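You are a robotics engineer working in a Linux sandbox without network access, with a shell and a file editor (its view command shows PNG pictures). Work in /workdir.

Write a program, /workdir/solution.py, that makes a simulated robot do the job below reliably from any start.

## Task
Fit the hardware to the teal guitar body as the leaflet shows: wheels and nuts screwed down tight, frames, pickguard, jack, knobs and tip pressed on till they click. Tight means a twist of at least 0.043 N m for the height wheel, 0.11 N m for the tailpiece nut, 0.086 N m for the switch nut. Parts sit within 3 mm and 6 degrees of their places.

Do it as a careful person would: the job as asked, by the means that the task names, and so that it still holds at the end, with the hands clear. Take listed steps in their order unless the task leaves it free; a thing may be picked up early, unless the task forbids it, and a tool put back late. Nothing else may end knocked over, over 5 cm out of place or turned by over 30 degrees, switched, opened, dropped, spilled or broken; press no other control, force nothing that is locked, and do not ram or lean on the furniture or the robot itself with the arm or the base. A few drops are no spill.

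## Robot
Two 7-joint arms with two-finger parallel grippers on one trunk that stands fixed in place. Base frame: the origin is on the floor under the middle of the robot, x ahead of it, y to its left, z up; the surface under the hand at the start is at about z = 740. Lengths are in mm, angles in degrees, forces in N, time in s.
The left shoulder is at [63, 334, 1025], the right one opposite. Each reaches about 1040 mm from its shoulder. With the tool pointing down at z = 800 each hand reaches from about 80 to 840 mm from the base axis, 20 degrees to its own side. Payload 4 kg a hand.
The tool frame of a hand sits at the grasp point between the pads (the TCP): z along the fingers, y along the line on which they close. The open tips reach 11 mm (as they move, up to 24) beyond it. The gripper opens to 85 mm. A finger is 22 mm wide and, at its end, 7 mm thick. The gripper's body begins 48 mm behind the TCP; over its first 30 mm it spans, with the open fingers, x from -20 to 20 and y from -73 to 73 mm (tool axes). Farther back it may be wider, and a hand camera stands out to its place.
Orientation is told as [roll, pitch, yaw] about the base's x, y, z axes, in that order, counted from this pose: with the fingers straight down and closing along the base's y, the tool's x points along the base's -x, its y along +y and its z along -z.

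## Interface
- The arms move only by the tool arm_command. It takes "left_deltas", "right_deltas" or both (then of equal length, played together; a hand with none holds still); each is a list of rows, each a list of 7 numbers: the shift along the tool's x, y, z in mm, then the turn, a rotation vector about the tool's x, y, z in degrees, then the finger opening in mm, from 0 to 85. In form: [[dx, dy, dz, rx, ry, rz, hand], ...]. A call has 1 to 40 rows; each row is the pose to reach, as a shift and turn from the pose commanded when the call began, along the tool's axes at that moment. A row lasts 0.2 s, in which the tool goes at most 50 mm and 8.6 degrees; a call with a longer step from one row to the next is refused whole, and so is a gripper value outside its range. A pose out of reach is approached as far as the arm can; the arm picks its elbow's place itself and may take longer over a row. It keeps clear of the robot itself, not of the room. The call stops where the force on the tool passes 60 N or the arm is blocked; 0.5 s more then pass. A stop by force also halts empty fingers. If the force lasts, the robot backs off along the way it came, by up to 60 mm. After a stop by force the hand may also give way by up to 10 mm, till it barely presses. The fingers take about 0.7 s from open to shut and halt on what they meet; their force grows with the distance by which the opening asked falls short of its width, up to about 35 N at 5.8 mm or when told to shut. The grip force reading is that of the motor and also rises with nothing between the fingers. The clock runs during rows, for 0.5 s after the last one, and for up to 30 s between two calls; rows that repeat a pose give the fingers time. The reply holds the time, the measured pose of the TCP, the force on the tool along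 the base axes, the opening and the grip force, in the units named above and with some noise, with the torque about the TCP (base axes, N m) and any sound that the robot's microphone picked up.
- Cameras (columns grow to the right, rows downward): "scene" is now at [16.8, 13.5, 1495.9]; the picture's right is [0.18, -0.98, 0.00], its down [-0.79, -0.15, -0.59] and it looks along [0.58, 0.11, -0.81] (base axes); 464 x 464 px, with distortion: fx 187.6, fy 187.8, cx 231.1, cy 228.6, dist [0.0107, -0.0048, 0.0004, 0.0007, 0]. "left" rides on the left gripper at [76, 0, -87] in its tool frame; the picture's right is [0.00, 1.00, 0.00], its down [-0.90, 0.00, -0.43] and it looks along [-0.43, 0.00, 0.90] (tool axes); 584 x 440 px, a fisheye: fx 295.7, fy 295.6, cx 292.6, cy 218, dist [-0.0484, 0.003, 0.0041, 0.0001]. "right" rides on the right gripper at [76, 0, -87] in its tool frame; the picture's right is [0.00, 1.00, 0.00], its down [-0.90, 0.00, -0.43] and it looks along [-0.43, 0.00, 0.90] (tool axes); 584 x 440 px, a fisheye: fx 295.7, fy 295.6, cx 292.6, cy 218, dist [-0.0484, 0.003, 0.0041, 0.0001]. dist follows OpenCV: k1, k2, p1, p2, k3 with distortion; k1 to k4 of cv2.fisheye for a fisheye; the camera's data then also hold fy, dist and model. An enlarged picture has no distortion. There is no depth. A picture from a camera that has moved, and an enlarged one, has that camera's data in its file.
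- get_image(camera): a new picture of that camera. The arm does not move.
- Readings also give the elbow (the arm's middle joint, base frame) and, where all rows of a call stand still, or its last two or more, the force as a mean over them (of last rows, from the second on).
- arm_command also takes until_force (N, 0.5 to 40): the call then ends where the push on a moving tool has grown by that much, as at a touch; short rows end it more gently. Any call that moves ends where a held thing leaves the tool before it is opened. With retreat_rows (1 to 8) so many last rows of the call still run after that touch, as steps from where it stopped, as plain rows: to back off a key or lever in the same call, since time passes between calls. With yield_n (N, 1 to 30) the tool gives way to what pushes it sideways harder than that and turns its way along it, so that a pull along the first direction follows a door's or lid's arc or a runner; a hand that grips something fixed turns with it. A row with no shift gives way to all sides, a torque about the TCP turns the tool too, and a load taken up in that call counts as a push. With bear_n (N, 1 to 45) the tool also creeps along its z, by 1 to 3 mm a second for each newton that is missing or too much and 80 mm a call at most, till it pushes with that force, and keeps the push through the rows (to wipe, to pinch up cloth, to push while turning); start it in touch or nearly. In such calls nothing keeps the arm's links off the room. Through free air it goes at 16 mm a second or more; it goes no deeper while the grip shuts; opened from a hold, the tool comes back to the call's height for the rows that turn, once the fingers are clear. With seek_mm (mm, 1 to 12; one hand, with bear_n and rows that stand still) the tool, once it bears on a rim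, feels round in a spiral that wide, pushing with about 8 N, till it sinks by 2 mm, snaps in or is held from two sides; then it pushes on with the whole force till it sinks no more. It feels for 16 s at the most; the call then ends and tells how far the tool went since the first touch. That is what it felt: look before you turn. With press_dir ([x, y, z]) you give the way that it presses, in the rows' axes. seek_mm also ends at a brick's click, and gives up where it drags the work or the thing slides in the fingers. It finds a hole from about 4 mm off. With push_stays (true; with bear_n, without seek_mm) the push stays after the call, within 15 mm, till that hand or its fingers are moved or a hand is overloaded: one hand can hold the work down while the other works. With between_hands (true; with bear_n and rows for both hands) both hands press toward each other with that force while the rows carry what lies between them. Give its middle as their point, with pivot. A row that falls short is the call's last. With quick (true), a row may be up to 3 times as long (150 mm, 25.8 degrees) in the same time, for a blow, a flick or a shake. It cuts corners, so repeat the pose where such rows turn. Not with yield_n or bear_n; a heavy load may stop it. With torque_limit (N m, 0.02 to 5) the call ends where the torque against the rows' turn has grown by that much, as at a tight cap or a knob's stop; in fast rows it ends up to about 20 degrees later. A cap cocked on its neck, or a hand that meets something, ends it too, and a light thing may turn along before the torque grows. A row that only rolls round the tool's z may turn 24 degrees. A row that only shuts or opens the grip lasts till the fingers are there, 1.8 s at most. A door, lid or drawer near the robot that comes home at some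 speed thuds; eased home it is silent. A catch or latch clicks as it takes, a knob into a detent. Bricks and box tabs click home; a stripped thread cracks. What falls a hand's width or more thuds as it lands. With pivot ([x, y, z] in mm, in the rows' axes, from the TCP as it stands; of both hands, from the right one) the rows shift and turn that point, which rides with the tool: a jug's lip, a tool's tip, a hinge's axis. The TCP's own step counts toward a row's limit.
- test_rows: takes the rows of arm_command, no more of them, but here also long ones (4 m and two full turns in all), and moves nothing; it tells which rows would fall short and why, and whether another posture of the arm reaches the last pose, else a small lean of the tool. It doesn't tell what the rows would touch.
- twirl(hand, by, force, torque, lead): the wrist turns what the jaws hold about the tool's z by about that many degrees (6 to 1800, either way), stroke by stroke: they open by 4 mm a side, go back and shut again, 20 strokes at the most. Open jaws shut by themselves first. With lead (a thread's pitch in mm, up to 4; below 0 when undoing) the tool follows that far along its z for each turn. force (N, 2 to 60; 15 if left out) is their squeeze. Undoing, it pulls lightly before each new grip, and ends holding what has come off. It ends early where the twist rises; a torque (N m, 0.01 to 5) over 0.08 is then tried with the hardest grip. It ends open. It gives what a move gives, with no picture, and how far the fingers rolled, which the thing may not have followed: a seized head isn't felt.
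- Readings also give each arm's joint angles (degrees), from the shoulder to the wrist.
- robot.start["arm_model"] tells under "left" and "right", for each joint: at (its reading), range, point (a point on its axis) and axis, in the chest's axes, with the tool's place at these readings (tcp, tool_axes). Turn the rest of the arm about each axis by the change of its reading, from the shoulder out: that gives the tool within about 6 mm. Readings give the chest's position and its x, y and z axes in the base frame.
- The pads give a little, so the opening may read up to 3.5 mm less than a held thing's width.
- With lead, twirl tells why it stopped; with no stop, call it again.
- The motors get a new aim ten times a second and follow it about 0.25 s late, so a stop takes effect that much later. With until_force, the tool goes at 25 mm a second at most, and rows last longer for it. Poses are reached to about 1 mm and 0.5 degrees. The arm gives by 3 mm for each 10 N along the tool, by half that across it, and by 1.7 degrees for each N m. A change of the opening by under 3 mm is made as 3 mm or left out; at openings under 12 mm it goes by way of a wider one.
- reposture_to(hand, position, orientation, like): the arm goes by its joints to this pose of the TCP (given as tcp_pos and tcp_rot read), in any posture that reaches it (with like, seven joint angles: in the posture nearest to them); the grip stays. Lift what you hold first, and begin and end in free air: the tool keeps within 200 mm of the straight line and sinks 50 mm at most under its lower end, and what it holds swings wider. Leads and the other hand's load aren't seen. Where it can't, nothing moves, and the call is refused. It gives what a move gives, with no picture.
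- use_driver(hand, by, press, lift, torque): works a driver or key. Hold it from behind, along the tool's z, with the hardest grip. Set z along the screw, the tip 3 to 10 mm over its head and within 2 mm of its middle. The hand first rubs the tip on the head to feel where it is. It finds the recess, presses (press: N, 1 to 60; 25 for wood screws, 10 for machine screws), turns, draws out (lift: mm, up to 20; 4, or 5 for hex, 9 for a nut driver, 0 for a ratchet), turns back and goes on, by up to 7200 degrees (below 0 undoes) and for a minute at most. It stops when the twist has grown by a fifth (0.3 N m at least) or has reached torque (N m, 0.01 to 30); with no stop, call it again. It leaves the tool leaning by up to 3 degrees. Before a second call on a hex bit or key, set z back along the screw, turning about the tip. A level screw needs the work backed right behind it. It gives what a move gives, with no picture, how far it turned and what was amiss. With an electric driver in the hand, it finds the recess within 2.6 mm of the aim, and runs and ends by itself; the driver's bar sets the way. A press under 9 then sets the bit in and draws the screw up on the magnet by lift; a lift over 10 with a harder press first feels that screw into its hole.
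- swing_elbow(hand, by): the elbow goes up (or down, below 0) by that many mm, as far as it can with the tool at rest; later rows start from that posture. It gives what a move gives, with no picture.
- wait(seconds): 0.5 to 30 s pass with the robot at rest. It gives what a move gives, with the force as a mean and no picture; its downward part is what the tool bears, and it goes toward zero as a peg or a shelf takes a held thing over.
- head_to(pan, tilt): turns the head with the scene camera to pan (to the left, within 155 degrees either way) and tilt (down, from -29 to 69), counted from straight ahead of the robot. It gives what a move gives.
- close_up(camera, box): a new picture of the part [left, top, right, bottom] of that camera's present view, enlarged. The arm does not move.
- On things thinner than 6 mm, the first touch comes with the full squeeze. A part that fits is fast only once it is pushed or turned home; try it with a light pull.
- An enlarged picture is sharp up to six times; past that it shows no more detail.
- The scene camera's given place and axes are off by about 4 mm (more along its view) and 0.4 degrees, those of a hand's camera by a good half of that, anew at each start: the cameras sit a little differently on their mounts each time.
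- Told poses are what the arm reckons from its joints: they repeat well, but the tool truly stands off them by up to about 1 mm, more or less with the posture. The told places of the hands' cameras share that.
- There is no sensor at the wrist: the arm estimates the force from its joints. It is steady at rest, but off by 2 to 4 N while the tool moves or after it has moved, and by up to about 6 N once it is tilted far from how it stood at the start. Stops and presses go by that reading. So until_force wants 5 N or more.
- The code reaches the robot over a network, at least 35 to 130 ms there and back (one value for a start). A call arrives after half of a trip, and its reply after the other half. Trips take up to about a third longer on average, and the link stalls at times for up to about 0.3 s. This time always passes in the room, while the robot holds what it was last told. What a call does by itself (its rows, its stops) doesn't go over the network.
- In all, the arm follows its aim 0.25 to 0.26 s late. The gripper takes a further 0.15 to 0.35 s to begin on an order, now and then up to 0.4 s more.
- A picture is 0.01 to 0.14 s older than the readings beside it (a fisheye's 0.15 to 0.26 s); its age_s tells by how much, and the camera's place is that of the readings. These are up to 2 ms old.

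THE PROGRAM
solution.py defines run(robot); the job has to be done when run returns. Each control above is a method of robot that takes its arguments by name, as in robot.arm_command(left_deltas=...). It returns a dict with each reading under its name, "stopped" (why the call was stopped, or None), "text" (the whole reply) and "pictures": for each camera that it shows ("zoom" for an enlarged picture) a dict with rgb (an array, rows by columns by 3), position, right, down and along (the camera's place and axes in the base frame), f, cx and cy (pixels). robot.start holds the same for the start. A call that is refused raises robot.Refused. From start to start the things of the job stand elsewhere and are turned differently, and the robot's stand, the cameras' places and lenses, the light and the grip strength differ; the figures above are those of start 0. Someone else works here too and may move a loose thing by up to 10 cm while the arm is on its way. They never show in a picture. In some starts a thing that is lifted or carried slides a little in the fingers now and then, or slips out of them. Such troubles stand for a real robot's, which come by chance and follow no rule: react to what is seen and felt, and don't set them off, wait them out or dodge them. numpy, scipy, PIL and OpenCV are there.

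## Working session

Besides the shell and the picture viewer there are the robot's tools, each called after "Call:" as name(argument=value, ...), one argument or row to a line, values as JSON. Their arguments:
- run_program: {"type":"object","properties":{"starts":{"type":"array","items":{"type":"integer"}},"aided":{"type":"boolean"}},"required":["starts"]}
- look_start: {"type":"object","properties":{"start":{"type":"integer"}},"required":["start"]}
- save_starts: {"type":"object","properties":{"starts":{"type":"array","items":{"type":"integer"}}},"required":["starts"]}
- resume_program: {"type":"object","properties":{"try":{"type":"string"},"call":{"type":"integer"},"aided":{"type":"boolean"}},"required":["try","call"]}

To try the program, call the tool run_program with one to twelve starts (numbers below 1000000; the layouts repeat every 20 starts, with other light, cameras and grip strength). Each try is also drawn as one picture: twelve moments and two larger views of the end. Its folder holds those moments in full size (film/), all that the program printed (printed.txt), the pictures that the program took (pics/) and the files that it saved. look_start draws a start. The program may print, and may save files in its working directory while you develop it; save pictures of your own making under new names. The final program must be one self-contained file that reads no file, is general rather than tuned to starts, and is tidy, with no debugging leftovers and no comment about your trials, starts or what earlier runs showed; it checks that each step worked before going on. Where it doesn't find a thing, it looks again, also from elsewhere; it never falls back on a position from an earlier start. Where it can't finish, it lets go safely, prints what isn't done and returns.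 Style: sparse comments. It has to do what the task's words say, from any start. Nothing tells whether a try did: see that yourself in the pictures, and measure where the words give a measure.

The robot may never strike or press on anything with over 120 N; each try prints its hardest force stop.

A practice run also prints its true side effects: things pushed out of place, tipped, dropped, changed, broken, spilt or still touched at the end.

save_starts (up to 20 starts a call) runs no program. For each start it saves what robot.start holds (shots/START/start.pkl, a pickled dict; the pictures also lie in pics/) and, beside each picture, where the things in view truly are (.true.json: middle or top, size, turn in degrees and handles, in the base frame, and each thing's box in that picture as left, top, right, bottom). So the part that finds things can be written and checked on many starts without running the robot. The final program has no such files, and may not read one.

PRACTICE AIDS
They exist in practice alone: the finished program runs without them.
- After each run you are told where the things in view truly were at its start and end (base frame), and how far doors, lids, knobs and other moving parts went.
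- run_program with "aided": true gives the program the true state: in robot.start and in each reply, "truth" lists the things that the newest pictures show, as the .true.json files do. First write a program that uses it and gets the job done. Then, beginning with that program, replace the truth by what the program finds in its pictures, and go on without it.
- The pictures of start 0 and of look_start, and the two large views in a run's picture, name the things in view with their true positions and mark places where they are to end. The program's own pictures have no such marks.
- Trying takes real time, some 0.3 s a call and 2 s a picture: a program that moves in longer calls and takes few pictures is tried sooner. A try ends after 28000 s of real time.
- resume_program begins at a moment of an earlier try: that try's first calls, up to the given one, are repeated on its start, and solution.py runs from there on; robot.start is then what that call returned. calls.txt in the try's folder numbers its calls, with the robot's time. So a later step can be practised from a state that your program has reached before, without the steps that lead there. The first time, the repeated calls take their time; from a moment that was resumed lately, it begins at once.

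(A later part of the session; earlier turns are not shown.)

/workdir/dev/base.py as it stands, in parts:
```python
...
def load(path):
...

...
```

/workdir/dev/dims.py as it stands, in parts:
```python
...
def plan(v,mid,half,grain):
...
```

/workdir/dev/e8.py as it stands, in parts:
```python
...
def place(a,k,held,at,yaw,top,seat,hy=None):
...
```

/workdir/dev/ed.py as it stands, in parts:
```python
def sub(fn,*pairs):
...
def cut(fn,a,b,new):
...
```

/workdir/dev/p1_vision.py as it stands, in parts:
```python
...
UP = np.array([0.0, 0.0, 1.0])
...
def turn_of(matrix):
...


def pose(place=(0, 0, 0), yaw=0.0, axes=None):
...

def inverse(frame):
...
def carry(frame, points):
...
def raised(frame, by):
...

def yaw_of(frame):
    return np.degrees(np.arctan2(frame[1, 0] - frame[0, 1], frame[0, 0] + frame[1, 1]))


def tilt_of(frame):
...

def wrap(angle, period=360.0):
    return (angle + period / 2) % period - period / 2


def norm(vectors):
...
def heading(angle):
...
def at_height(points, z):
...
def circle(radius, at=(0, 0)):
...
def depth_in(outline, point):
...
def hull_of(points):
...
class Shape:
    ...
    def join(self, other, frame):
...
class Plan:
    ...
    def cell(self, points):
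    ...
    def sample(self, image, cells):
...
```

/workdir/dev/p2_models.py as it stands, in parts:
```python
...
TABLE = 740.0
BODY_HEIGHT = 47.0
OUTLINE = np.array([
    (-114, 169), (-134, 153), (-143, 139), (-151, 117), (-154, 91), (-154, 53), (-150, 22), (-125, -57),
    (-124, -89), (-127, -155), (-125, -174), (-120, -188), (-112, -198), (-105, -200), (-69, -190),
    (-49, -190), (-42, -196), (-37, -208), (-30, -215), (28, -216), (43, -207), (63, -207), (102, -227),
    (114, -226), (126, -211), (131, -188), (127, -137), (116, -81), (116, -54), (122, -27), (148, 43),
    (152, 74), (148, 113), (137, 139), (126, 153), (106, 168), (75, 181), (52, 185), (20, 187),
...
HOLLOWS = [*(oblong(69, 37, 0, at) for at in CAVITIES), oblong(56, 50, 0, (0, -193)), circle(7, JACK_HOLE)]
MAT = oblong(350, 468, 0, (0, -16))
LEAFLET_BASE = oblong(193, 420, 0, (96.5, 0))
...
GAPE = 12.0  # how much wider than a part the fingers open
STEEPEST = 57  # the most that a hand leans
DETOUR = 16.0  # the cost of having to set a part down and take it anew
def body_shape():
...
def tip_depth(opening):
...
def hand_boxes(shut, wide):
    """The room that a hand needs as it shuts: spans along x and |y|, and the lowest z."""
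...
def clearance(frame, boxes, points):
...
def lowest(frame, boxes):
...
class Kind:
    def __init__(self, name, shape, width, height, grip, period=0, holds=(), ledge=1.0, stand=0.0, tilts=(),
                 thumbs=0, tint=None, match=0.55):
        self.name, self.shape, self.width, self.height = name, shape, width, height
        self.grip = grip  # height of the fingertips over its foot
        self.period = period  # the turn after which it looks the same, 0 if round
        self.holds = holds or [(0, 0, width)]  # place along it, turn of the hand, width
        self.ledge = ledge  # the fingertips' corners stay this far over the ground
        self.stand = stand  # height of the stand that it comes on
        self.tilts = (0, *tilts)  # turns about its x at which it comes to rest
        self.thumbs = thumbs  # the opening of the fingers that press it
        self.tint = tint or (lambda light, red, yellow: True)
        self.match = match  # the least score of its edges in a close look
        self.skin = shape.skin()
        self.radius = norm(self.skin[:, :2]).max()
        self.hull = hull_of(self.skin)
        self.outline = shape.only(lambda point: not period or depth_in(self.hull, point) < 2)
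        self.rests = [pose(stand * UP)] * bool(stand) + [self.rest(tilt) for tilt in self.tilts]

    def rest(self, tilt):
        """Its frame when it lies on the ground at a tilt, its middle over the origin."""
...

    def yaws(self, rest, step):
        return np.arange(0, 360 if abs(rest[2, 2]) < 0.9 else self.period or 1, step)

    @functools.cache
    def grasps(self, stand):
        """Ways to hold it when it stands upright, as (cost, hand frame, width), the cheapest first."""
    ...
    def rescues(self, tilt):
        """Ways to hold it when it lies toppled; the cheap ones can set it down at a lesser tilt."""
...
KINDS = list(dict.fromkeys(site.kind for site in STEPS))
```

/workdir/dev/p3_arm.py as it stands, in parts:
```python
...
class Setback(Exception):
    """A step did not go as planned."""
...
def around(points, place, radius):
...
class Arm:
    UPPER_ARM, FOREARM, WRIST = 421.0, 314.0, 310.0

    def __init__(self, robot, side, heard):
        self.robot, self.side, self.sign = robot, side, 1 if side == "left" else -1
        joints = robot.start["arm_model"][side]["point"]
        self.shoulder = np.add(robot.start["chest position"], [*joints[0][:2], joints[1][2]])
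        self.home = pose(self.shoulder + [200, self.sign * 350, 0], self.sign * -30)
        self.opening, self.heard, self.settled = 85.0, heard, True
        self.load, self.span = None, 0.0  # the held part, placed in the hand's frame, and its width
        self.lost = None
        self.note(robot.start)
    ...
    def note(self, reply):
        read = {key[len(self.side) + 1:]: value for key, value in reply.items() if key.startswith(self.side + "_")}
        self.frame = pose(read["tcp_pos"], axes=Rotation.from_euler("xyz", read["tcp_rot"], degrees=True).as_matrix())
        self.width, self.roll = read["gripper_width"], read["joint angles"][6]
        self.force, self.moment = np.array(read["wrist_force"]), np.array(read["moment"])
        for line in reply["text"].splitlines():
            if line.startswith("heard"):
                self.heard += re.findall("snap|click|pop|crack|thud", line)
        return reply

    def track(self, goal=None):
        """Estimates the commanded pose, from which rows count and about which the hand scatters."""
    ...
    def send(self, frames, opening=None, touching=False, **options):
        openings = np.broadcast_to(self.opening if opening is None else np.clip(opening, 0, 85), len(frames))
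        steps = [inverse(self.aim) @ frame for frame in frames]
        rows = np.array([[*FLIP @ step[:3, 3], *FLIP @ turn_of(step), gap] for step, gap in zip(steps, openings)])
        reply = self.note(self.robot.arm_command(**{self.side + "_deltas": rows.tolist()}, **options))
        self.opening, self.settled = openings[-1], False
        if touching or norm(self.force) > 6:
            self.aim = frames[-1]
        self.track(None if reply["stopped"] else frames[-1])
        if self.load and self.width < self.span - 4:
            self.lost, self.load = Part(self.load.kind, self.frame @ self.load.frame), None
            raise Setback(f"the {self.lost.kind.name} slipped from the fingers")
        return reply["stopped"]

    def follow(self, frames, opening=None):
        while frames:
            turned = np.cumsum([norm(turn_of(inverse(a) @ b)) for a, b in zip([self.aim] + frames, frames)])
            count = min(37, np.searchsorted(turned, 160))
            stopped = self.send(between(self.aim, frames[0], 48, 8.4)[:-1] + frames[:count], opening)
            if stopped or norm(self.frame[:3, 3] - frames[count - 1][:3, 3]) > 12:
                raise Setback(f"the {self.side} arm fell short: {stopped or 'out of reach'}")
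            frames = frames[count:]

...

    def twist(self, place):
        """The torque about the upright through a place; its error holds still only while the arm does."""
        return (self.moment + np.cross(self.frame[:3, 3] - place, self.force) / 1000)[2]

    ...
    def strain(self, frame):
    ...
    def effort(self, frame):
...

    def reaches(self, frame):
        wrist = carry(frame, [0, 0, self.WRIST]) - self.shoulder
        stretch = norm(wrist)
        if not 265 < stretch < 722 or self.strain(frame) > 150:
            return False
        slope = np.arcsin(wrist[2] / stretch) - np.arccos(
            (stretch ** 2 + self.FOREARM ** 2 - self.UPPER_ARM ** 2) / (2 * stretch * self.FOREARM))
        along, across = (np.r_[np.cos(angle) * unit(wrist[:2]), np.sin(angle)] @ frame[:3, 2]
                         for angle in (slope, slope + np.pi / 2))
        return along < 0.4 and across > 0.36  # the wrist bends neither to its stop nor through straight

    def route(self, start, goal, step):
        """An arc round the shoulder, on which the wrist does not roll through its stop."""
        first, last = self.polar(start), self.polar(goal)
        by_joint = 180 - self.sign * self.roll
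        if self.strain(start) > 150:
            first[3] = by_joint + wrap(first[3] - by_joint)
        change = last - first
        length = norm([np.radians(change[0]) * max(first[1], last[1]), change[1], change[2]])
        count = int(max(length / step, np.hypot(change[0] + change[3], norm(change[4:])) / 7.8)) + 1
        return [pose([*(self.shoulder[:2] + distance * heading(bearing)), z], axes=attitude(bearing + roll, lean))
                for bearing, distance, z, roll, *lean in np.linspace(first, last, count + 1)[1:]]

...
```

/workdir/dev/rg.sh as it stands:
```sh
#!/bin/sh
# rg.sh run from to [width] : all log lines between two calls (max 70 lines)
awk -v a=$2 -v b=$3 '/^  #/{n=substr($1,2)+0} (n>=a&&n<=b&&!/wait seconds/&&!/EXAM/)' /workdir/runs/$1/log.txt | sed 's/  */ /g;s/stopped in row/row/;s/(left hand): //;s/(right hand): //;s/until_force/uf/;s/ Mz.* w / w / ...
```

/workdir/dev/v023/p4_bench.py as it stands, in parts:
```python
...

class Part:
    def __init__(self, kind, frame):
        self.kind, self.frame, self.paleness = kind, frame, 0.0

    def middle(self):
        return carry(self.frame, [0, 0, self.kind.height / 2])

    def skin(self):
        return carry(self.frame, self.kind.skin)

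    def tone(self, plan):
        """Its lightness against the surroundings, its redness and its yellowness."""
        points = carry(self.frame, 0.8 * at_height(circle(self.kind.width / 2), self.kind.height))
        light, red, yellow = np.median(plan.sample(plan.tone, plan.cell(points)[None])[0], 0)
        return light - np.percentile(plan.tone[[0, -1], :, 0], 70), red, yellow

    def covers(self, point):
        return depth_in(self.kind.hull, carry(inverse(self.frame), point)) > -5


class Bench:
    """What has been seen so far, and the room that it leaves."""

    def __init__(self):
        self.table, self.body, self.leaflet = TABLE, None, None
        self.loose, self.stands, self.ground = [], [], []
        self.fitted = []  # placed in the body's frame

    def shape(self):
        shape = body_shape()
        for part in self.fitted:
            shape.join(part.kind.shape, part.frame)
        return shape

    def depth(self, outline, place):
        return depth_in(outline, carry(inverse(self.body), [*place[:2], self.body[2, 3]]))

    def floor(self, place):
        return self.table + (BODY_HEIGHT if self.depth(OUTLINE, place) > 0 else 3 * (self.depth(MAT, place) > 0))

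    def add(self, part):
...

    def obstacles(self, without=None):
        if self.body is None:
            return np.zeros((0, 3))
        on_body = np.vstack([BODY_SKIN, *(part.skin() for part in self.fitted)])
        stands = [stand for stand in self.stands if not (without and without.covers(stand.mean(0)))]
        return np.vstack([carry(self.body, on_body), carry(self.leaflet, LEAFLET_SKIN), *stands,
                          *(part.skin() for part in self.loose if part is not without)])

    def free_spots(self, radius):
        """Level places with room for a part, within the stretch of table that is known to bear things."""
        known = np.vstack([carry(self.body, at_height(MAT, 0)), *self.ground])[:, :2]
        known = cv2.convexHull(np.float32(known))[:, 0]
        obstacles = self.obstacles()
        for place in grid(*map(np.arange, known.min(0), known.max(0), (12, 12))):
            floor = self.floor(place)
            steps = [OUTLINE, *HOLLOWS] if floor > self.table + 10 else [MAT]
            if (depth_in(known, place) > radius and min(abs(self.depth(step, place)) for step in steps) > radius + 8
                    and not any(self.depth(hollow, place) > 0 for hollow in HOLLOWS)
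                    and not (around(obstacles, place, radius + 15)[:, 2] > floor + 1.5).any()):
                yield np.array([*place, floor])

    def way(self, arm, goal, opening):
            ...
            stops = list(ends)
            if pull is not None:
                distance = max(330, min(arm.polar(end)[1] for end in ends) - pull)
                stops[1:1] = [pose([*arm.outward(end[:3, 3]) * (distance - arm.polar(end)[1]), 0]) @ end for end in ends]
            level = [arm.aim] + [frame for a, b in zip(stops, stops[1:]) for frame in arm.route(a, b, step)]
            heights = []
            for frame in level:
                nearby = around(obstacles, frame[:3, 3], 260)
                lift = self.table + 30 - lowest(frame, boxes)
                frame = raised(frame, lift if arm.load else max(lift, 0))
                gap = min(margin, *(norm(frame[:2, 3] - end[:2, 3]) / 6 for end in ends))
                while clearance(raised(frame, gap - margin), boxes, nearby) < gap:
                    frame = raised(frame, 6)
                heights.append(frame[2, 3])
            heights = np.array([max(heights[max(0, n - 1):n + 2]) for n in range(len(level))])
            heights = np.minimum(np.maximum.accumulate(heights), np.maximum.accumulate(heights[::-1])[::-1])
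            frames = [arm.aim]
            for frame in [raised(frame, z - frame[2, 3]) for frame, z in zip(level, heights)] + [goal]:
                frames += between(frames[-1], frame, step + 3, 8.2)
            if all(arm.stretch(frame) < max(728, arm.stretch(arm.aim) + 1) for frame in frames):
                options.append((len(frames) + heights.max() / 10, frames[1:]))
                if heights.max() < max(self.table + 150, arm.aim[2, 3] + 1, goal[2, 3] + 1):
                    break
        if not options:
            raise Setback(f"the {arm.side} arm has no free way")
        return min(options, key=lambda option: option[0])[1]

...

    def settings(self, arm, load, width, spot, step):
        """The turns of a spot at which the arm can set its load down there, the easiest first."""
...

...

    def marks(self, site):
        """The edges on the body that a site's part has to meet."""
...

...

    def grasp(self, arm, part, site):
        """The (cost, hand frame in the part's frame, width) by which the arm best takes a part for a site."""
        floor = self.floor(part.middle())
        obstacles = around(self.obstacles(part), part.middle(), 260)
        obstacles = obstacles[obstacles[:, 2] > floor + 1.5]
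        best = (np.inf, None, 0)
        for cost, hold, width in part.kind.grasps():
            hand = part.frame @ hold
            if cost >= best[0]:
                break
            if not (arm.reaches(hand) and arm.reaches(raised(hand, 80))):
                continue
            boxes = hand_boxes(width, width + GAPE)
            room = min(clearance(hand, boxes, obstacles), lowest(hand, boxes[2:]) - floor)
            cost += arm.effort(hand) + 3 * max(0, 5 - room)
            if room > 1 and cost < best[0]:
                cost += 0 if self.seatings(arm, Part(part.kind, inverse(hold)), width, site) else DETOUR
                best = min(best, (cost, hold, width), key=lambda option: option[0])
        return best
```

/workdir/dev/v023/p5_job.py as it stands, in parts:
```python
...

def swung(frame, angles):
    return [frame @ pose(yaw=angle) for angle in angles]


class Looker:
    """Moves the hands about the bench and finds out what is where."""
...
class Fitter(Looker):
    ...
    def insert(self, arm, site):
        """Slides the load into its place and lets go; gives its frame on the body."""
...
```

```bash
cd /workdir; ls runs | tail -30; ls runs/023_start4; ls dev; python3 dev/sm.py 023
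```

```text
019_start0
019_start1
019_start7
019_start9
020_start0
020_start1
020_start15
020_start2
020_start7
020_start9
021_start0
021_start15
021_start2
021_start9
022_start0
022_start2
022_start9
023_start11
023_start13
023_start14
023_start21
023_start3
023_start4
023_start6
023_start8
024_start0
024_start3
024_start7
025_start0
025_start7
calls.txt
film
film.png
log.txt
looks.pkl
pics
printed.txt
sheet0.jpg
sheet1.jpg
sheet2.jpg
sheet3.jpg
sheet4.jpg
sheet5.jpg
sheet6.jpg
sheet7.jpg
sheet8.jpg
solution.py
state108.pkl
state150.pkl
state183.pkl
state202.pkl
state250.pkl
state298.pkl
state319.pkl
state340.pkl
state364.pkl
state390.pkl
state413.pkl
state441.pkl
state472.pkl
state495.pkl
state543.pkl
state580.pkl
state648.pkl
state673.pkl
state718.pkl
state764.pkl
state89.pkl
M_left.pkl
M_right.pkl
ba.py
ba2.py
base.py
bodies.pkl
bodyfind.py
cal0.pkl
cl.sh
dbg.py
dims.py
e1.py
e2.py
e3.py
e4.py
e5.py
e6.py
e7.py
e8.py
ed.py
ex.py
fake.py
fe.py
hd.py
hook.py
ih.py
lg.sh
mk.sh
p1_vision.py
p2_models.py
p3_arm.py
p4_bench.py
p5_job.py
q7.py
rec.py
rg.sh
rz.py
sm.py
t.py
t2.py
t3.py
tc.sh
tn.py
truth0.pkl
v023
vw.py
x1.py
x2.py
x3.py
x4.py
== 023_start11
84:tailpiece .z3.6 i79 | 105:wheel .z4.5 2 2 7 4 17 13 10 18 i79 | 147:wheel .z4.1 5 3 5 20 21 11 9 19 i80 | 189:bridge ..z12.0 i84 | 211:nut .z17.0 12 10 6 8 10 16 20 12 i82 | 258:nut .z17.5 13 15 6 17 i80 | 296:pickup .z-12.3 i80 | 315:pickup .z-12.0 i84 | 334:pickguard .z7.0 snap i84 | 358:frame .....z2.3 snap i84 | 393:frame .z1.1 snap i83 | 416:jack SET_DOWN z-0.3 .z-7.0 snap i81 | 455:plate ...z1.8 i83 | 480:knob .z4.0 snap i74 | 503:knob ...z4.0 snap i73 | 532:knob ...z4.3 snap i72 | 561:knob .z4.2 snap i73 | 584:ring .z1.6 i82 | 604:nut .z7.9 -14 1 -1 -2 15 17 8 10 i74 | 649:tip .z18.4 !press#672 !press#679 !press#686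 !press#693
== 023_start13
85:tailpiece .z3.3 i81 | 107:wheel .z3.8 -0 -3 9 21 i79 | 140:wheel ...............!insert#199 ...............!insert#251 ...............!insert#303 ........z5.0 1 1 7 19 i78 | 350:bridge .z10.2 i82 | 369:nut .z16.2 2 -0 -8 0 4 -6 -1 -2 23 15 14 17 i79 | 427:nut .z16.4 -2 4 1 -2 18 6 10 29 i77 | 475:pickup .z-11.8 i83 | 496:pickup .z-12.1 i84 | 517:pickguard .z7.5 snap i87 | 541:frame ...z1.1 snap i85 | 570:frame .z1.2 snap i84 | 593:jack ....z-4.0 snap i32 i31 !inspect#630 i26 i26 !inspect#643 i26 i26 !inspect#656 i26 i27 !inspect#669 | 674:plate !insert#687 .z2.6 i80 | 699:knob .z3.7 snap i75 | 722:knob .......z3.4 snap i73 | 763:knob ...z5.0 snap i71 | 792:knob .z3.8 snap i71 | 815:ring .z1.3 i80 | 835:nut .z8.4 1 12 -17 -6 -7 9 15 34 i75 | 879:tip .z19.6 snap i72
== 023_start14
85:tailpiece .z3.0 i82 | 107:wheel .z4.4 -9 8 19 8 i81 | 140:wheel .z4.2 6 12 4 16 i80 | 173:bridge .z10.6 i84 | 192:nut .z16.7 -7 8 -22 1 3 -10 1 4 17 10 0 11 i80 | 249:nut .z16.6 -1 1 11 -9 1 0 6 14 4 18 2 4 0 25 8 16 i82 | 314:pickup .z-12.1 i82 | 333:pickup .z-11.9 i83 | 354:pickguard .z7.2 snap i84 | 377:frame ...z1.0 snap i83 | 406:frame .z1.1 snap i81 | 429:jack .......z-3.8 snap i80 | 472:plate ..z2.5 i80 | 495:knob ........z3.7 snap i72 | 539:knob .z3.5 snap i71 | 562:knob .z4.0 snap i72 | 585:knob .z3.7 snap i72 | 608:ring ...z2.2 i78 | 634:nut .z8.1 2 -1 -1 0 -1 15 15 4 i72 | 679:tip .z19.5 snap i71
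== 023_start21
78:tailpiece .z2.9 i80 | 99:wheel .z4.3 6 0 1 7 6 24 13 2 i76 | 142:wheel .z4.2 -0 3 9 23 i76 | 175:bridge .z10.4 i82 | 194:nut .z16.8 0 -2 -6 6 9 19 3 3 i81 | 242:nut .z16.6 -0 -2 0 -8 22 15 -0 33 i78 | 290:pickup .z-11.8 i75 | 309:pickup .z-12.0 i82 | 329:pickguard .z7.1 snap i83 | 352:frame .z1.4 snap i83 | 375:frame .z1.4 snap i82 | 399:jack SET_DOWN z-4.0 .z-4.4 !press#438 !press#445 !press#452 !press#459 | 460:plate ..z2.3 i79 | 482:knob ...............!insert#541 .z6.4 snap i74 | 557:knob .z4.5 snap i72 | 580:knob .z3.7 snap i70 | 603:knob .z3.9 snap i69 | 626:ring .z3.5 i79 | 646:nut .z8.0 -7 1 1 -0 9 25 10 3 i72 | 691:tip .z19.8 snap i73
== 023_start3
86:tailpiece .z3.1 i81 | 106:wheel .z4.2 3 1 5 13 13 27 9 18 i80 | 148:wheel .z4.2 5 7 20 11 i78 | 181:bridge .z10.3 i81 | 200:nut .z16.8 27 12 -1 22 i78 | 238:nut SEEK !pick#244 SWEEP .z16.2 6 18 11 8 i80 | 307:pickup .z-12.1 i81 | 329:pickup !pick#332 !pick#333 !pick#334 !pick#335 | 336:pickguard .z7.5 snap i86 | 358:frame .z1.4 snap i84 | 381:frame .z1.3 snap i82 | 404:jack .z-3.8 snap i76 | 431:plate .z2.0 i83 | 451:knob .z3.7 snap i67 | 474:knob ...............!insert#533 ..............z6.3 snap i73 | 588:knob ...z3.9 snap i73 | 617:knob ........z3.7 snap i73 | 664:ring ...z4.4 i81 | 689:nut .z7.8 -1 1 1 -0 33 -5 9 9 i75 | 734:tip !pick#738 !pick#739 !pick#740 !pick#741
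== 023_start4
85:tailpiece .z2.6 i78 | 107:wheel .z4.6 1 2 5 23 20 30 5 19 i79 | 149:wheel .z4.2 1 3 18 14 i78 | 182:bridge .z10.4 i82 | 201:nut .z16.9 -3 -2 4 -1 8 7 17 5 i78 | 249:nut .z16.9 -4 -2 -2 0 8 14 5 14 i77 | 297:pickup .z-12.1 i81 | 318:pickup .z-11.8 i82 | 339:pickguard .z7.5 snap i83 | 363:frame ..z1.4 snap i84 | 389:frame .z1.3 snap i79 | 412:jack .z-4.1 snap i76 | 440:plate .....z2.1 i81 | 471:knob .z4.0 snap i67 | 494:knob !insert#503 SEEK SEEK !pick#513 !insert#525 SEEK SEEK !pick#537 | 543:knob SEEK !pick#548 ...z4.0 snap i69 | 579:knob SWEEP SEEK !pick#616 SEEK !pick#625 SEEK !pick#634 SEEK !pick#643 | 648:ring ...z1.6 i78 | 672:nut .z8.0 -3 4 -3 -2 16 17 12 8 i75 | 717:tip .z19.6 !press#740 !press#747 !press#754 snap i73
== 023_start6
86:tailpiece .z3.2 i80 | 107:wheel .z4.1 3 6 5 19 i81 | 140:wheel ..z4.3 -1 3 5 6 10 19 3 9 i80 | 186:bridge !pick#194 SEEK !pick#200 .z10.3 i82 | 220:nut .z16.4 -1 19 5 4 3 9 3 4 3 22 14 4 i80 | 276:nut .z16.4 12 2 12 -8 22 2 20 2 i77 | 323:pickup .z-11.4 i79 | 344:pickup .z-12.2 i85 | 363:pickguard .z7.6 snap i84 | 386:frame ...z1.1 snap i83 | 415:frame ...z1.2 snap i82 | 444:jack .z-4.3 snap i79 | 474:plate .z2.3 i76 | 494:knob ..z4.2 snap i76 | 520:knob ..z3.8 snap i76 | 546:knob ....z6.4 snap i76 | 578:knob .......z3.5 snap i75 | 619:ring .z3.6 i83 | 640:nut .z8.5 -9 -27 -21 -1 15 -0 38 24 i74 | 685:tip .z19.9 !press#708 snap i72
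== 023_start8
80:tailpiece .z2.8 i76 | 101:wheel .z4.5 4 7 22 13 i78 | 134:wheel .z4.4 5 4 19 10 i76 | 167:bridge !pick#175 SEEK !pick#181 .z10.4 i79 | 201:nut .z16.4 -1 -3 1 2 2 8 17 6 i79 | 249:nut .z16.7 -2 1 -3 4 10 8 15 9 i77 | 297:pickup .z-11.8 i73 | 318:pickup .z-11.9 i80 | 337:pickguard ..z7.2 snap i79 | 363:frame ..z0.9 snap i80 | 389:frame .z1.4 snap i77 | 412:jack !insert#421 SEEK SWEEP SWEEP SWEEP SWEEP SWEEP SWEEP SWEEP SWEEP SWEEP !complete#622 | 624:plate ......z3.1 i78 | 658:knob .z3.8 snap i72 | 681:knob ....z5.1 snap i73 | 713:knob ...z3.9 snap i71 | 742:knob !insert#751 SEEK SEEK !pick#761 SEEK !pick#768 SEEK !pick#775 | 778:ring ...z2.5 i75 | 802:nut !insert#815 .z7.9 -1 1 -2 -3 24 15 7 24 i68 | 853:tip .z19.4 snap i70
```

```bash
cd /workdir/dev; cat x3.py | head -30; cat dbg.py; cat ih.py; python3 - <<'E'
import pickle
for n in range(20):
    s=pickle.load(open(f'/workdir/shots/{n}/start.pkl','rb')); print(n,[round(x) for x in s['left_joint angles']],[round(x) for x in s['right_joint angles']])
print(s['arm_model']['left']['range'],s['arm_model']['right']['range'])
E
```

```text
def MAIN(job):
    R=job.robot; out=[]
    for arm in job.arms[::-1]:
        job.park(arm)
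        b,_,_,roll=arm.polar(arm.home)[:4]
        like=[-arm.sign*b,18,0,88,0,74,arm.sign*(180-roll)]
        log('like',like)
        try:
            r=arm.note(R.reposture_to(hand=arm.side,position=arm.home[:3,3].tolist(),orientation=[0,0,float(yaw_of(arm.home))],like=[float(x) for x in like])); arm.track()
            print(arm.side,r[arm.side+'_joint angles'],r['t'])
        except R.Refused as e: print('refused',e)
    job.find_body(); job.find_leaflet()
    for arm in job.arms:
        for at in ((-118,-110),(-40,140),(100,20)):
            P=carry(job.bench.body,[*at,60]); b=arm.polar(pose(P))[0]
            h=pose(P,b+180+(at[0]>0)*70)
            if not arm.reaches(h): continue
            job.travel(arm,h,0); arm.feel(raised(h,-45),6,1.5); c=raised(arm.frame,1.5); arm.move(c); 
            ax=turn([0,0,b])
            for d in ((0,0,0),(0,0,-8),(0,0,0),(-2,0,-8),(0,0,0),(-4,0,-8),(-4,2,-8),(0,0,0),(-6,0,-10),(0,0,0)):
                g=pose(ax@np.array(d,float))@c
                arm.send(between(arm.aim,g,2)+[g]*3,touching=True); r=R.wait(seconds=0.5)
                out.append((arm.side,b,d,g,arm.frame,{k:v for k,v in r.items() if k not in('pictures','truth')}))
            arm.move(raised(c,50))
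    pickle.dump(out,open('out.pkl','wb'))
import pickle, sys, glob, os, json
from PIL import Image
np.set_printoptions(suppress=True,linewidth=200,precision=2)
def draw(plan, items, size=500, text=''):
    k=size/max(plan.rgb.shape[:2]); im=cv2.resize(plan.rgb,None,fx=k,fy=k,interpolation=cv2.INTER_CUBIC)
    for n,(shape,frame) in enumerate(items):
        P,T=plan.edges(shape,frame)
        for c in (plan.cell(carry(frame,P))+0.5)*k-0.5:
            cv2.circle(im,(int(c[1]*16),int(c[0]*16)),12,[(255,0,255),(0,255,0),(0,100,255)][n%3],-1,cv2.LINE_AA,4)
    im=np.ascontiguousarray(im[::-1,::-1]); o=np.zeros((size,size,3),np.uint8); o[:im.shape[0],:im.shape[1]]=im[:size,:size]
    cv2.putText(o,text,(3,14),0,0.45,(0,0,0),3); cv2.putText(o,text,(3,14),0,0.45,(255,255,0),1)
    return o
def sheet(ims,n,fn='/workdir/pics/t.png'):
    ims=list(ims); ims+= [ims[0]*0]*(-len(ims)%n)
    Image.fromarray(np.vstack([np.hstack(ims[i:i+n]) for i in range(0,len(ims),n)])).save(fn)
un=lambda p:{**p,'rgb':cv2.imdecode(p['rgb'],1)}
NAMES={'tailpiece':TAILPIECE,'guitar bridge':BRIDGE,'cream pickup':PICKUP,'black pickup':PICKUP,'pickup frame':FRAME,'control plate':PLATE,'pickguard':GUARD,'switch ring':RING,'height wheel':WHEEL,'tailpiece nut':NUT,'gold dome knob':KNOB,'switch nut':SWITCH_NUT,'switch tip':TIP,'output jack':JACK}
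def from_truth(t):
    k=NAMES[t['name']]; y=t['yaw']+{PLATE:0,GUARD:180}.get(k,90)
    return pose([*t['centre'][:2],740+k.stand],y)
# in-hand fits on logged looks
import sys,glob
sys.argv,args=sys.argv[:1],sys.argv[1:]
__name__='x'
exec(open('/workdir/dev/vw.py').read())
res={}; ims=[]
for d in sorted(glob.glob(f'/workdir/runs/{args[0]}*')):
    r=d.split('/')[-1]; prev=None
    for n,c in looks(r).items():
        if c['tag']=='examine': prev=1
        if c['tag']=='sight_load' and prev and not K[c['load'][0]].period:
            prev=None; k=K[c['load'][0]]; old=c['load'][1]; pl=plan_of(c); sh=Shape().join(k.shape,old); mid=carry(old,[0,0,k.height/2])
            sc,g=pl.scan(sh,[c['hand']],1.5,0.5)[0]
            o=[sc]
            for slack in ([2,1,.2,.3,.3,.3],[2,1,5,.3,.3,.3],[2,1,.2,.3,9,.3]):
                f,s=fit([(pl,sh)],g,slack,about=mid); new=inverse(c['hand'])@f@old
                if slack[2]>1: o+=[new[2,3]-old[2,3]]
                elif slack[4]>1: o+=[turn_of(new@inverse(old))[1]]
                else:
                    o+=[s,*(new[:2,3]-old[:2,3]),new[0,3]-(inverse(c['hand'])@c['fits'][-1][1]@old)[0,3]]
                    if len(res.get(k.name,[])) in (0,5) and k is not RING: ims.append(draw(pl,[(sh,f)],600,f'{r} {n}')[130:-130,130:-130])
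            res.setdefault(k.name,[]).append(o)
print('score support dx dy dx_vs_old freez freepitch')
for k,v in res.items(): v=np.array(v); print(k,len(v),'mean',np.median(v,0),'sd',v.std(0))
sheet(ims,6)
0 [39, 21, 65, 81, -19, 89, -156] [34, 17, -10, 90, 3, 73, 136]
1 [34, 23, 70, 84, -21, 87, -145] [21, 25, -19, 80, 8, 76, 139]
2 [-9, 28, 36, 79, -16, 78, -135] [48, 24, 0, 83, 0, 74, 132]
3 [116, -40, 75, 96, 38, 95, 138] [15, 21, -23, 79, 8, 82, 143]
4 [-41, 29, -72, 92, 28, 80, 146] [13, 22, -26, 78, 10, 82, 141]
5 [36, 29, 71, 92, -28, 80, -142] [15, 24, -27, 80, 11, 77, 138]
6 [0, 14, -31, 83, 7, 85, 149] [-1, 32, -38, 76, 20, 79, 143]
7 [-32, 40, -77, 79, 39, 90, 139] [10, 36, -32, 69, 18, 81, 140]
8 [-29, 20, -67, 90, 18, 83, 141] [2, 33, -37, 73, 19, 80, 142]
9 [19, 16, 48, 94, -12, 76, -150] [42, 18, -3, 83, 1, 79, 135]
10 [-10, 10, -34, 88, 5, 84, 156] [7, 35, -34, 71, 19, 79, 140]
11 [28, 26, 49, 85, -20, 77, -158] [37, 16, -7, 82, 2, 83, 136]
12 [1, 33, 43, 74, -22, 82, -139] [51, 22, 5, 72, -2, 86, 134]
13 [-46, 40, -74, 87, 39, 82, 150] [19, 24, -22, 76, 9, 82, 140]
14 [-8, 18, -24, 86, 7, 78, 164] [4, 22, -36, 84, 13, 78, 139]
15 [3, 17, -31, 85, 9, 80, 146] [-17, 32, -55, 83, 26, 79, 141]
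16 [-4, 11, -29, 90, 5, 81, 155] [-3, 32, -38, 79, 19, 76, 144]
17 [28, 26, 56, 79, -22, 86, -153] [-3, 20, -41, 84, 13, 81, 142]
18 [39, 28, 64, 85, -25, 82, -154] [34, 16, -11, 89, 3, 75, 135]
19 [14, 11, 44, 87, -8, 86, -150] [50, 23, 4, 80, -2, 77, 134]
[[-175.0, 175.0], [-126.0, 126.0], [-175.0, 175.0], [2.0, 145.0], [-175.0, 175.0], [-117.0, 117.0], [-175.0, 175.0]] [[-175.0, 175.0], [-126.0, 126.0], [-175.0, 175.0], [2.0, 145.0], [-175.0, 175.0], [-117.0, 117.0], [-175.0, 175.0]]
```

```bash
cd /workdir/dev; ./rg.sh 023_start11 660 680 | cut -c1-170; ./rg.sh 023_start4 497 505 | cut -c1-170
```

```text
 #661 1347.8 r 2r w0 > 685.6 -15.8 860.4 | 0.0 3.1 -104.9 F 1.6 0.6 -1.7 w 10.7 26.5 
 LOOK 663 sight_load other:0.70 other:0.69 fit 0.66 [685.36 -16.18 859.9 ] [2.61 2.17 -104.88]
 HELD [0.94 -0.04 -29.19] [-2.74 -2.24 104.86]
 #664 1350.6 r 3r w0 > 685.3 -15.5 843.6 | -0.1 3.0 -104.9 F -0.8 1.8 -0.8 w 10.7 26.6 
 #665 1353.5 r 10r w0 uf=7 > 685.7 -15.6 834.6 | -0.1 3.0 -104.9 F -0.1 0.7 0.1 w 10.7 26.6  row 10 TOUCH
 FELT switch_tip right 0.16 0.17 18.37 -1.2
 #666 1354.9 r 2r w18 > 685.7 -15.5 834.6 | -0.1 3.0 -104.9 F -0.6 0.9 -0.4 w 17.8 0.1 
 FOOT [88.33 -147.27 18.37] [-0.06 0.02 -0.09]
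> press right switch tip@(88.0, -147.0) [1970s]
 #667 1356.0 r 3r w18 > 685.9 -15.1 856.0 | -0.1 3.0 -104.9 F -1.0 2.0 -0.1 w 17.8 0.0 
 #668 1357.0 r 2r w0 > 684.9 -15.0 854.3 | -0.1 0.0 -104.8 F 1.7 2.0 -1.1 w 0.0 21.8 
 #669 1361.7 r 26r w0 uf=30 > 686.3 -14.6 847.4 | 0.1 0.5 -104.9 F -1.9 1.6 3.8 w 0.0 16.6  row 21 TOUCH
 #670 1362.7 r 2r w0 > 684.7 -14.9 851.9 | -0.1 -0.4 -104.9 F -1.2 1.6 -2.0 w 0.0 21.9 
 #671 1368.6 r 25r w0 uf=40 > 688.0 -14.1 847.2 | 0.7 0.4 -105.1 F -0.9 0.4 3.6 w 0.0 21.6  row 25 TOUCH
 #672 1369.5 r 2r w0 > 684.8 -14.4 851.7 | -0.2 0.1 -104.6 F 1.9 0.7 -1.3 w 0.0 21.8 
!! press Setback('the switch tip did not click')
 #673 1370.9 r 4r w0 > 685.4 -14.4 891.9 | -0.2 0.1 -104.6 F -0.4 0.8 -1.0 w 0.0 21.8 
> press right switch tip@(88.0, -147.0) [2002s]
 #674 1372.2 r 4r w0 > 685.0 -15.0 856.6 | -0.2 0.1 -104.6 F 1.3 0.3 -0.9 w 0.0 22.0 
 #675 1373.2 r 2r w0 > 686.0 -14.6 852.7 | 0.0 -0.4 -105.1 F -0.5 0.5 -1.0 w 0.0 21.9 
 #676 1378.2 r 26r w0 uf=30 > 688.9 -13.1 847.9 | 0.7 0.5 -104.7 F -0.8 0.4 2.5 w 0.0 21.8  row 22 TOUCH
 #677 1379.1 r 2r w0 > 684.8 -15.3 851.8 | 0.0 -0.1 -104.8 F -2.1 1.0 -2.8 w 0.0 22.0 
 #678 1384.9 r 25r w0 uf=40 > 688.1 -14.1 848.1 | 0.8 0.6 -104.8 F -1.8 -0.5 2.0 w 0.0 21.7  row 25 TOUCH
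 #679 1385.9 r 2r w0 > 685.3 -14.1 851.8 | -0.1 -0.1 -104.8 F -0.3 1.6 -0.8 w 0.0 21.7 
!! press Setback('the switch tip did not click')
 #680 1387.2 r 4r w0 > 685.2 -14.4 892.0 | 0.0 -0.1 -104.8 F -1.3 0.6 -1.1 w 0.0 22.1 
> press right switch tip@(88.0, -147.0) [2039s]
 LOOK 498 examine knoob:0.66 taiut:0.56 fit 0.75 [395.83 487.08 740. ] [-0. 0. 0.] tone [-0.53 0.36 0.88]
 #499 1044.8 l 3r w31 > 395.5 487.0 795.1 | -0.2 0.0 -120.2 F 1.5 -0.3 0.7 w 30.8 0.0 
 #500 1046.8 l 7r w31 uf=9 > 396.1 487.3 767.9 | -0.1 -0.1 -120.2 F 1.0 1.0 2.7 w 30.8 0.1 
 #501 1048.4 l 2r w0 > 396.0 487.4 767.8 | -0.2 0.0 -119.7 F -0.8 -0.6 1.7 w 18.9 30.1 
 #502 1049.6 l 3r w0 > 396.4 487.9 779.5 | -0.2 -0.1 -119.7 F 1.3 1.4 0.2 w 18.9 29.9 
> insert left knob@(-103.0, 53.5) [1388s]
 #503 1051.0 l 15r w0 > 420.4 412.0 798.1 | -0.2 0.1 -131.2 F 0.0 -0.9 1.2 w 0.0 24.7  row 4 the held thing left the tool
!! insert Setback('the knob slipped from the fingers')
 #504 1052.4 l 4r w0 > 419.9 412.0 838.0 | -0.1 0.1 -131.1 F -0.8 0.9 0.8 w 0.0 24.0 
> seek [420.11 411.81 779.8 ] [1391s]
 #505 1055.1 l 10r w85 > 377.0 406.7 971.8 | -1.7 7.8 179.9 F 0.7 -1.3 0.6 w 84.8 0.0 
> scout left [420.11 411.81 740. ] 150 150 0.33 [1393s]
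```

```bash
cd /workdir/dev; cat > /tmp/e.py <<'E'
import sys; sys.path.insert(0,'/workdir/dev')
from ed import *
sub('p2_models.py',
"        self.radius = norm(self.skin[:, :2]).max()\n",
"        self.radius = max(norm(self.skin[:, :2]).max(), height / 2)\n        self.grain = max(0.1, (self.radius + 12) / 260)\n",
"""    def yaws(self, rest, step):
        return np.arange(0, 360 if abs(rest[2, 2]) < 0.9 else self.period or 1, step)
""",
"""    def turns(self, spot, rest, gap):
        \"\"\"Its frames at a rest on a spot, turned all round in steps that move its rim by gap.\"\"\"
        period = 360 if abs(rest[2, 2]) < 0.9 else self.period or 1
        return [frame @ rest for frame in swung(spot, wrap(np.arange(0, period, np.degrees(gap / self.radius)), period))]
""")
sub('p1_vision.py',"def yaw_of(frame):","""def swung(frame, angles):
    return [frame @ pose(yaw=angle) for angle in angles]


def yaw_of(frame):""",
"def wrap(angle","""def angle_between(a, b):
    return norm(turn_of(inverse(a) @ b))


def wrap(angle""")
sub('p3_arm.py',
"    UPPER_ARM, FOREARM, WRIST = 421.0, 314.0, 310.0\n",
"    UPPER_ARM, FOREARM, WRIST = 421.0, 314.0, 310.0\n    HOME_JOINTS = [-60, 18, 0, 88, 0, 74, -90]\n",
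"""        self.width, self.roll = read["gripper_width"], read["joint angles"][6]
""","""        self.width, self.joints = read["gripper_width"], read["joint angles"]
""",
"self.sign * self.roll","self.sign * self.joints[6]",
"""        if self.load and self.width < self.span - 4:
            self.lost, self.load = Part(self.load.kind, self.frame @ self.load.frame), None
            raise Setback(f"the {self.lost.kind.name} slipped from the fingers")
""","""        if self.load and (self.width < 3 or "left the tool" in str(reply["stopped"])):
            self.lost, self.load = Part(self.load.kind, self.frame @ self.load.frame), None
            raise Setback(f"the {self.lost.kind.name} slipped from the fingers")
""",
"[norm(turn_of(inverse(a) @ b)) for a, b in zip([self.aim] + frames, frames)]","list(map(angle_between, [self.aim] + frames, frames))",
"    def twist(self, place):","""    def tangled(self):
        return self.joints[1] < -8 or self.joints[5] < 10 or max(abs(self.joints[2]), abs(self.joints[4])) > 110

    def untangle(self):
        self.note(self.robot.reposture_to(hand=self.side, position=self.home[:3, 3].tolist(),
                                          orientation=[0, 0, float(yaw_of(self.home))], like=self.HOME_JOINTS))
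        self.track()

    def twist(self, place):""")
cut('p3_arm.py',"    def reaches(self, frame):","    def route(",'''    def reaches(self, frame):
        """Whether the arm gets there with its elbow up and its wrist well within its ranges."""
        wrist = carry(frame, [0, 0, self.WRIST]) - self.shoulder
        stretch, bearing = norm(wrist), np.degrees(np.arctan2(wrist[1], wrist[0]))
        if not 265 < stretch < 722 or self.sign * bearing < -60:
            return False
        slope = np.arcsin(wrist[2] / stretch) - np.arccos(
            (stretch ** 2 + self.FOREARM ** 2 - self.UPPER_ARM ** 2) / (2 * stretch * self.FOREARM))
        forearm, above = (np.r_[np.cos(angle) * heading(bearing), np.sin(angle)] @ frame[:3, :3]
                          for angle in (slope, slope + np.pi / 2))
        bend, roll = np.degrees([np.arccos(-forearm[2]), np.arctan2(forearm[1], -forearm[0])])
        return 22 < bend < 113 and above[2] > -0.15 * norm(forearm[:2]) and max(abs(roll), self.strain(frame)) < 150

''')
cut('p4_bench.py',"class Part:","    def obstacles(",'''class Part:
    def __init__(self, kind, frame):
        self.kind, self.frame, self.paleness = kind, frame, 0.0
        self.sure = True  # whether it is known to sit squarely in the fingers
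        self.failures = []  # hand frames by which it could not be taken

    def middle(self):
        return carry(self.frame, [0, 0, self.kind.height / 2])

    def tilt(self):
        return min(self.kind.tilts, key=lambda tilt: abs(tilt - tilt_of(self.frame)))

    def skin(self):
        return carry(self.frame, self.kind.skin)

    def tone(self, plan):
        """Its lightness against the surroundings, its redness and its yellowness."""
        points = carry(self.frame, 0.8 * at_height(circle(self.kind.width / 2), self.kind.height))
        light, red, yellow = np.median(plan.sample(plan.tone, plan.cell(points)[None])[0], 0)
        return light - np.percentile(plan.tone[[0, -1], :, 0], 70), red, yellow

    def covers(self, point):
        return depth_in(hull_of(self.skin()), point) > -5


def depth_on(frame, outline, place):
    return depth_in(outline, carry(inverse(frame), [*place[:2], frame[2, 3]]))


class Bench:
    """What has been seen so far, and the room that it leaves."""

    def __init__(self):
        self.body = self.mat = self.leaflet = None
        self.loose, self.stands, self.ground = [], [], []
        self.fitted, self.placed = [], None  # in the body's frame; the placed part is not fastened yet
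        self.upset = set()  # kinds that may no longer lie the way they came

    def mounted(self):
        return self.fitted + [self.placed] * bool(self.placed)

    def shape(self):
        shape = body_shape()
        for part in self.mounted():
            shape.join(part.kind.shape, part.frame)
        return shape

    def floor(self, place):
        if depth_on(self.body, OUTLINE, place) > 0:
            return TABLE + BODY_HEIGHT
        return TABLE + 3 * (depth_on(self.mat, MAT, place) > 0)

    def stand(self, part):
        return part.kind.stand * (part.frame[2, 3] > self.floor(part.middle()) + 6)

    def add(self, part):
        self.loose.append(part)
        self.ground.append(part.skin())
        if self.stand(part):
            self.stands.append(part.skin() * [1, 1, 0] + [0, 0, part.frame[2, 3] + 4])

    def taken(self, point):
        parts = self.loose + [Part(part.kind, self.body @ part.frame) for part in self.mounted() if not part.kind.stand]
        return any(part.covers(point) for part in parts) or depth_on(self.leaflet, LEAFLET_BASE, point) > -12

''')
sub('p4_bench.py',
"part.skin() for part in self.fitted)])","part.skin() for part in self.mounted())])",
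"""        known = np.vstack([carry(self.body, at_height(MAT, 0)), *self.ground])[:, :2]
        known = cv2.convexHull(np.float32(known))[:, 0]
        obstacles = self.obstacles()
""","""        known, obstacles = hull_of(np.vstack([carry(self.mat, at_height(MAT, 0)), *self.ground])), self.obstacles()
""",
"""            steps = [OUTLINE, *HOLLOWS] if floor > self.table + 10 else [MAT]
            if (depth_in(known, place) > radius and min(abs(self.depth(step, place)) for step in steps) > radius + 8
                    and not any(self.depth(hollow, place) > 0 for hollow in HOLLOWS)
                    and not (around(obstacles, place, radius + 15)[:, 2] > floor + 1.5).any()):
""","""            level = min(depth_in(known, place) + 8, abs(depth_on(self.mat, MAT, place)),
                        abs(depth_on(self.body, OUTLINE, place)),
                        *(-depth_on(self.body, hollow, place) for hollow in HOLLOWS))
            if level > radius + 8 and not (around(obstacles, place, radius + 15)[:, 2] > floor + 1.5).any():
""",
"lift = self.table + 30","lift = TABLE + 30","max(self.table + 150,","max(TABLE + 150,")
cut('p4_bench.py',"    def settings(","    def marks(",'''    def standing(self, place, without=None):
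        """The obstacles that stand higher than the floor around a place."""
        obstacles = around(self.obstacles(without), place, 300)
        return obstacles[obstacles[:, 2] > self.floor(place) + 1.5]

    def settings(self, arm, load, width, frames):
        """Those of the frames at which the arm can set its load down, the easiest first."""
        obstacles, floor = self.standing(frames[0][:3, 3]), self.floor(frames[0][:3, 3])
        boxes, options = hand_boxes(width, width + 7), []
        for frame in frames:
            hand = frame @ inverse(load.frame)
            if tilt_of(hand) < STEEPEST + 3 and arm.reaches(hand) and arm.reaches(raised(hand, 65)):
                room = clearance(hand, boxes, obstacles)
                if room > 0.5 and lowest(hand, boxes) > floor - 2.5:
                    options.append((arm.effort(hand) + max(0, 5 - room), frame))
        return [frame for _, frame in sorted(options, key=lambda option: option[0])]

    def seatings(self, arm, load, width, site):
        yaws = np.arange(0, 360, site.kind.period or 15) + (0 if site.kind.period else yaw_of(load.frame))
        return self.settings(arm, load, width, swung(self.body @ site.frame(site.caught), yaws))

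''')
cut('p4_bench.py',"    def grasp(self, arm, part, site):",None,'''    def grasp(self, arm, part, site):
        """The (cost, hand frame in the part's frame, width) by which the arm best takes a part for a site."""
        kind, tilt = part.kind, part.tilt()
        obstacles, floor = self.standing(part.middle(), part), self.floor(part.middle())
        best = (np.inf, None, 0)
        for cost, hold, width in kind.rescues(tilt) if tilt else kind.grasps(self.stand(part)):
            hand = part.frame @ hold
            if cost >= best[0]:
                break
            if not all(map(arm.reaches, (hand, raised(hand, 80), hand @ pose(APPROACH * UP)))):
                continue
            boxes = hand_boxes(width, width + GAPE)
            room = min(clearance(hand, boxes, obstacles), lowest(hand, boxes[2:]) - floor)
            cost += arm.effort(hand) + 3 * max(0, 5 - room)
            cost += 4 * sum(angle_between(hand, failure) < 40 for failure in part.failures)
            if room > 1 and cost < best[0]:
                cost += 0 if tilt or self.seatings(arm, Part(kind, inverse(hold)), width, site) else DETOUR
                best = min(best, (cost, hold, width), key=lambda option: option[0])
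        return best
''')
sub('p2_models.py',"STEEPEST = 57","APPROACH = 75.0  # a hand stops this far short of a part to look at it\nSTEEPEST = 57")
E
python3 /tmp/e.py; cat > /tmp/r.py <<'E'
import os; os.chdir('/workdir/dev')
for f in ('p1_vision','p2_models','p3_arm','p4_bench','dbg'): exec(compile(open(f+'.py').read(),f+'.py','exec'))
import time
for k in KINDS:
    for t in k.tilts[1:]:
        t0=time.time(); r=k.rescues(t); good=[x for x in r if x[0]<10]
        print(k.name,t,len(r),len(good),f'{time.time()-t0:.1f}s',[(round(c,1),round(tilt_of(k.rest(t)@h)),round(yaw_of(k.rest(t)@h)), (carry(h,[0,0,-tip_depth(w)])[1:]).round(1).tolist()) for c,h,w in good[:9:2]],r[0][2] if r else '')
E
python3 /tmp/r.py
```

```text
tailpiece nut 90 76 8 1.2s [(np.float64(5.4), 57, -90, [1.4, 5.5]), (np.float64(5.5), 54, -90, [1.6, 5.8]), (np.float64(5.6), 48, -90, [0.3, 7.4]), (np.float64(5.7), 42, 90, [0.4, 7.3])] 17.7
tailpiece nut 180 78 8 1.0s [(np.float64(4.0), 54, -90, [-3.3, 3.2]), (np.float64(4.2), 57, -90, [-3.1, 3.1]), (np.float64(4.3), 42, 90, [-1.6, 4.2]), (np.float64(4.4), 51, -90, [-2.1, 3.6])] 17.7
pickup 90 83 12 32.9s [(np.float64(3.5), 39, 90, [-9.7, 15.2]), (np.float64(3.6), 36, 90, [-10.4, 15.1]), (np.float64(3.7), 51, -90, [-8.3, 13.7]), (np.float64(4.0), 45, -90, [-7.8, 19.1]), (np.float64(4.2), 42, 90, [-3.7, 16.1])] 67.99731943475248
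pickup 180 77 9 33.3s [(np.float64(5.0), 51, -90, [-11.5, 14.4]), (np.float64(5.2), 57, -90, [-12.5, 13.7]), (np.float64(5.3), 48, -90, [-3.0, 15.4]), (np.float64(5.4), 36, 90, [-5.9, 14.0]), (np.float64(5.5), 33, 90, [-4.7, 14.5])] 67.99731943475248
jack 63.5 97 27 1.5s [(np.float64(1.1), 33, -90, [-1.9, 5.8]), (np.float64(1.1), 30, -90, [-2.2, 5.9]), (np.float64(1.2), 27, -90, [-2.8, 5.6]), (np.float64(1.2), 36, -90, [-1.4, 6.1]), (np.float64(1.3), 39, -90, [-1.2, 6.0])] 24.6
jack 116 105 35 1.5s [(np.float64(1.1), 27, -90, [-7.0, 9.9]), (np.float64(1.1), 24, -90, [-7.0, 11.2]), (np.float64(1.1), 33, -90, [-7.1, 7.1]), (np.float64(1.1), 30, -90, [-6.8, 8.5]), (np.float64(1.2), 18, -90, [-7.3, 13.0])] 24.6
jack 180 94 26 1.4s [(np.float64(1.2), 33, -90, [-4.9, 14.9]), (np.float64(1.2), 30, -90, [-4.7, 15.2]), (np.float64(1.2), 36, -90, [-6.2, 14.5]), (np.float64(1.3), 27, -90, [-3.6, 15.9]), (np.float64(1.4), 24, -90, [-2.4, 16.5])] 24.6
knob 90 76 8 1.1s [(np.float64(4.6), 36, 90, [-2.0, 8.0]), (np.float64(4.7), 48, -90, [-0.3, 7.7]), (np.float64(4.7), 51, -90, [-0.0, 6.3]), (np.float64(4.9), 57, -90, [0.9, 5.4])] 18.8
knob 180 80 10 1.1s [(np.float64(3.5), 51, -90, [-3.4, 8.4]), (np.float64(3.5), 48, -90, [-2.5, 9.0]), (np.float64(3.6), 39, 90, [-1.7, 10.0]), (np.float64(3.8), 36, 90, [-0.9, 10.7]), (np.float64(4.7), 45, 90, [-2.5, 2.1])] 18.8
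switch tip 90 72 4 1.9s [(np.float64(5.6), 48, -90, [3.6, 7.1]), (np.float64(5.9), 54, -90, [4.3, 6.5])] 11.0
switch tip 180 78 8 1.9s [(np.float64(3.6), 42, 90, [1.7, 8.6]), (np.float64(3.8), 48, -90, [1.5, 7.7]), (np.float64(3.9), 36, 90, [2.5, 9.0]), (np.float64(4.1), 54, -90, [0.6, 7.3])] 11.0
```

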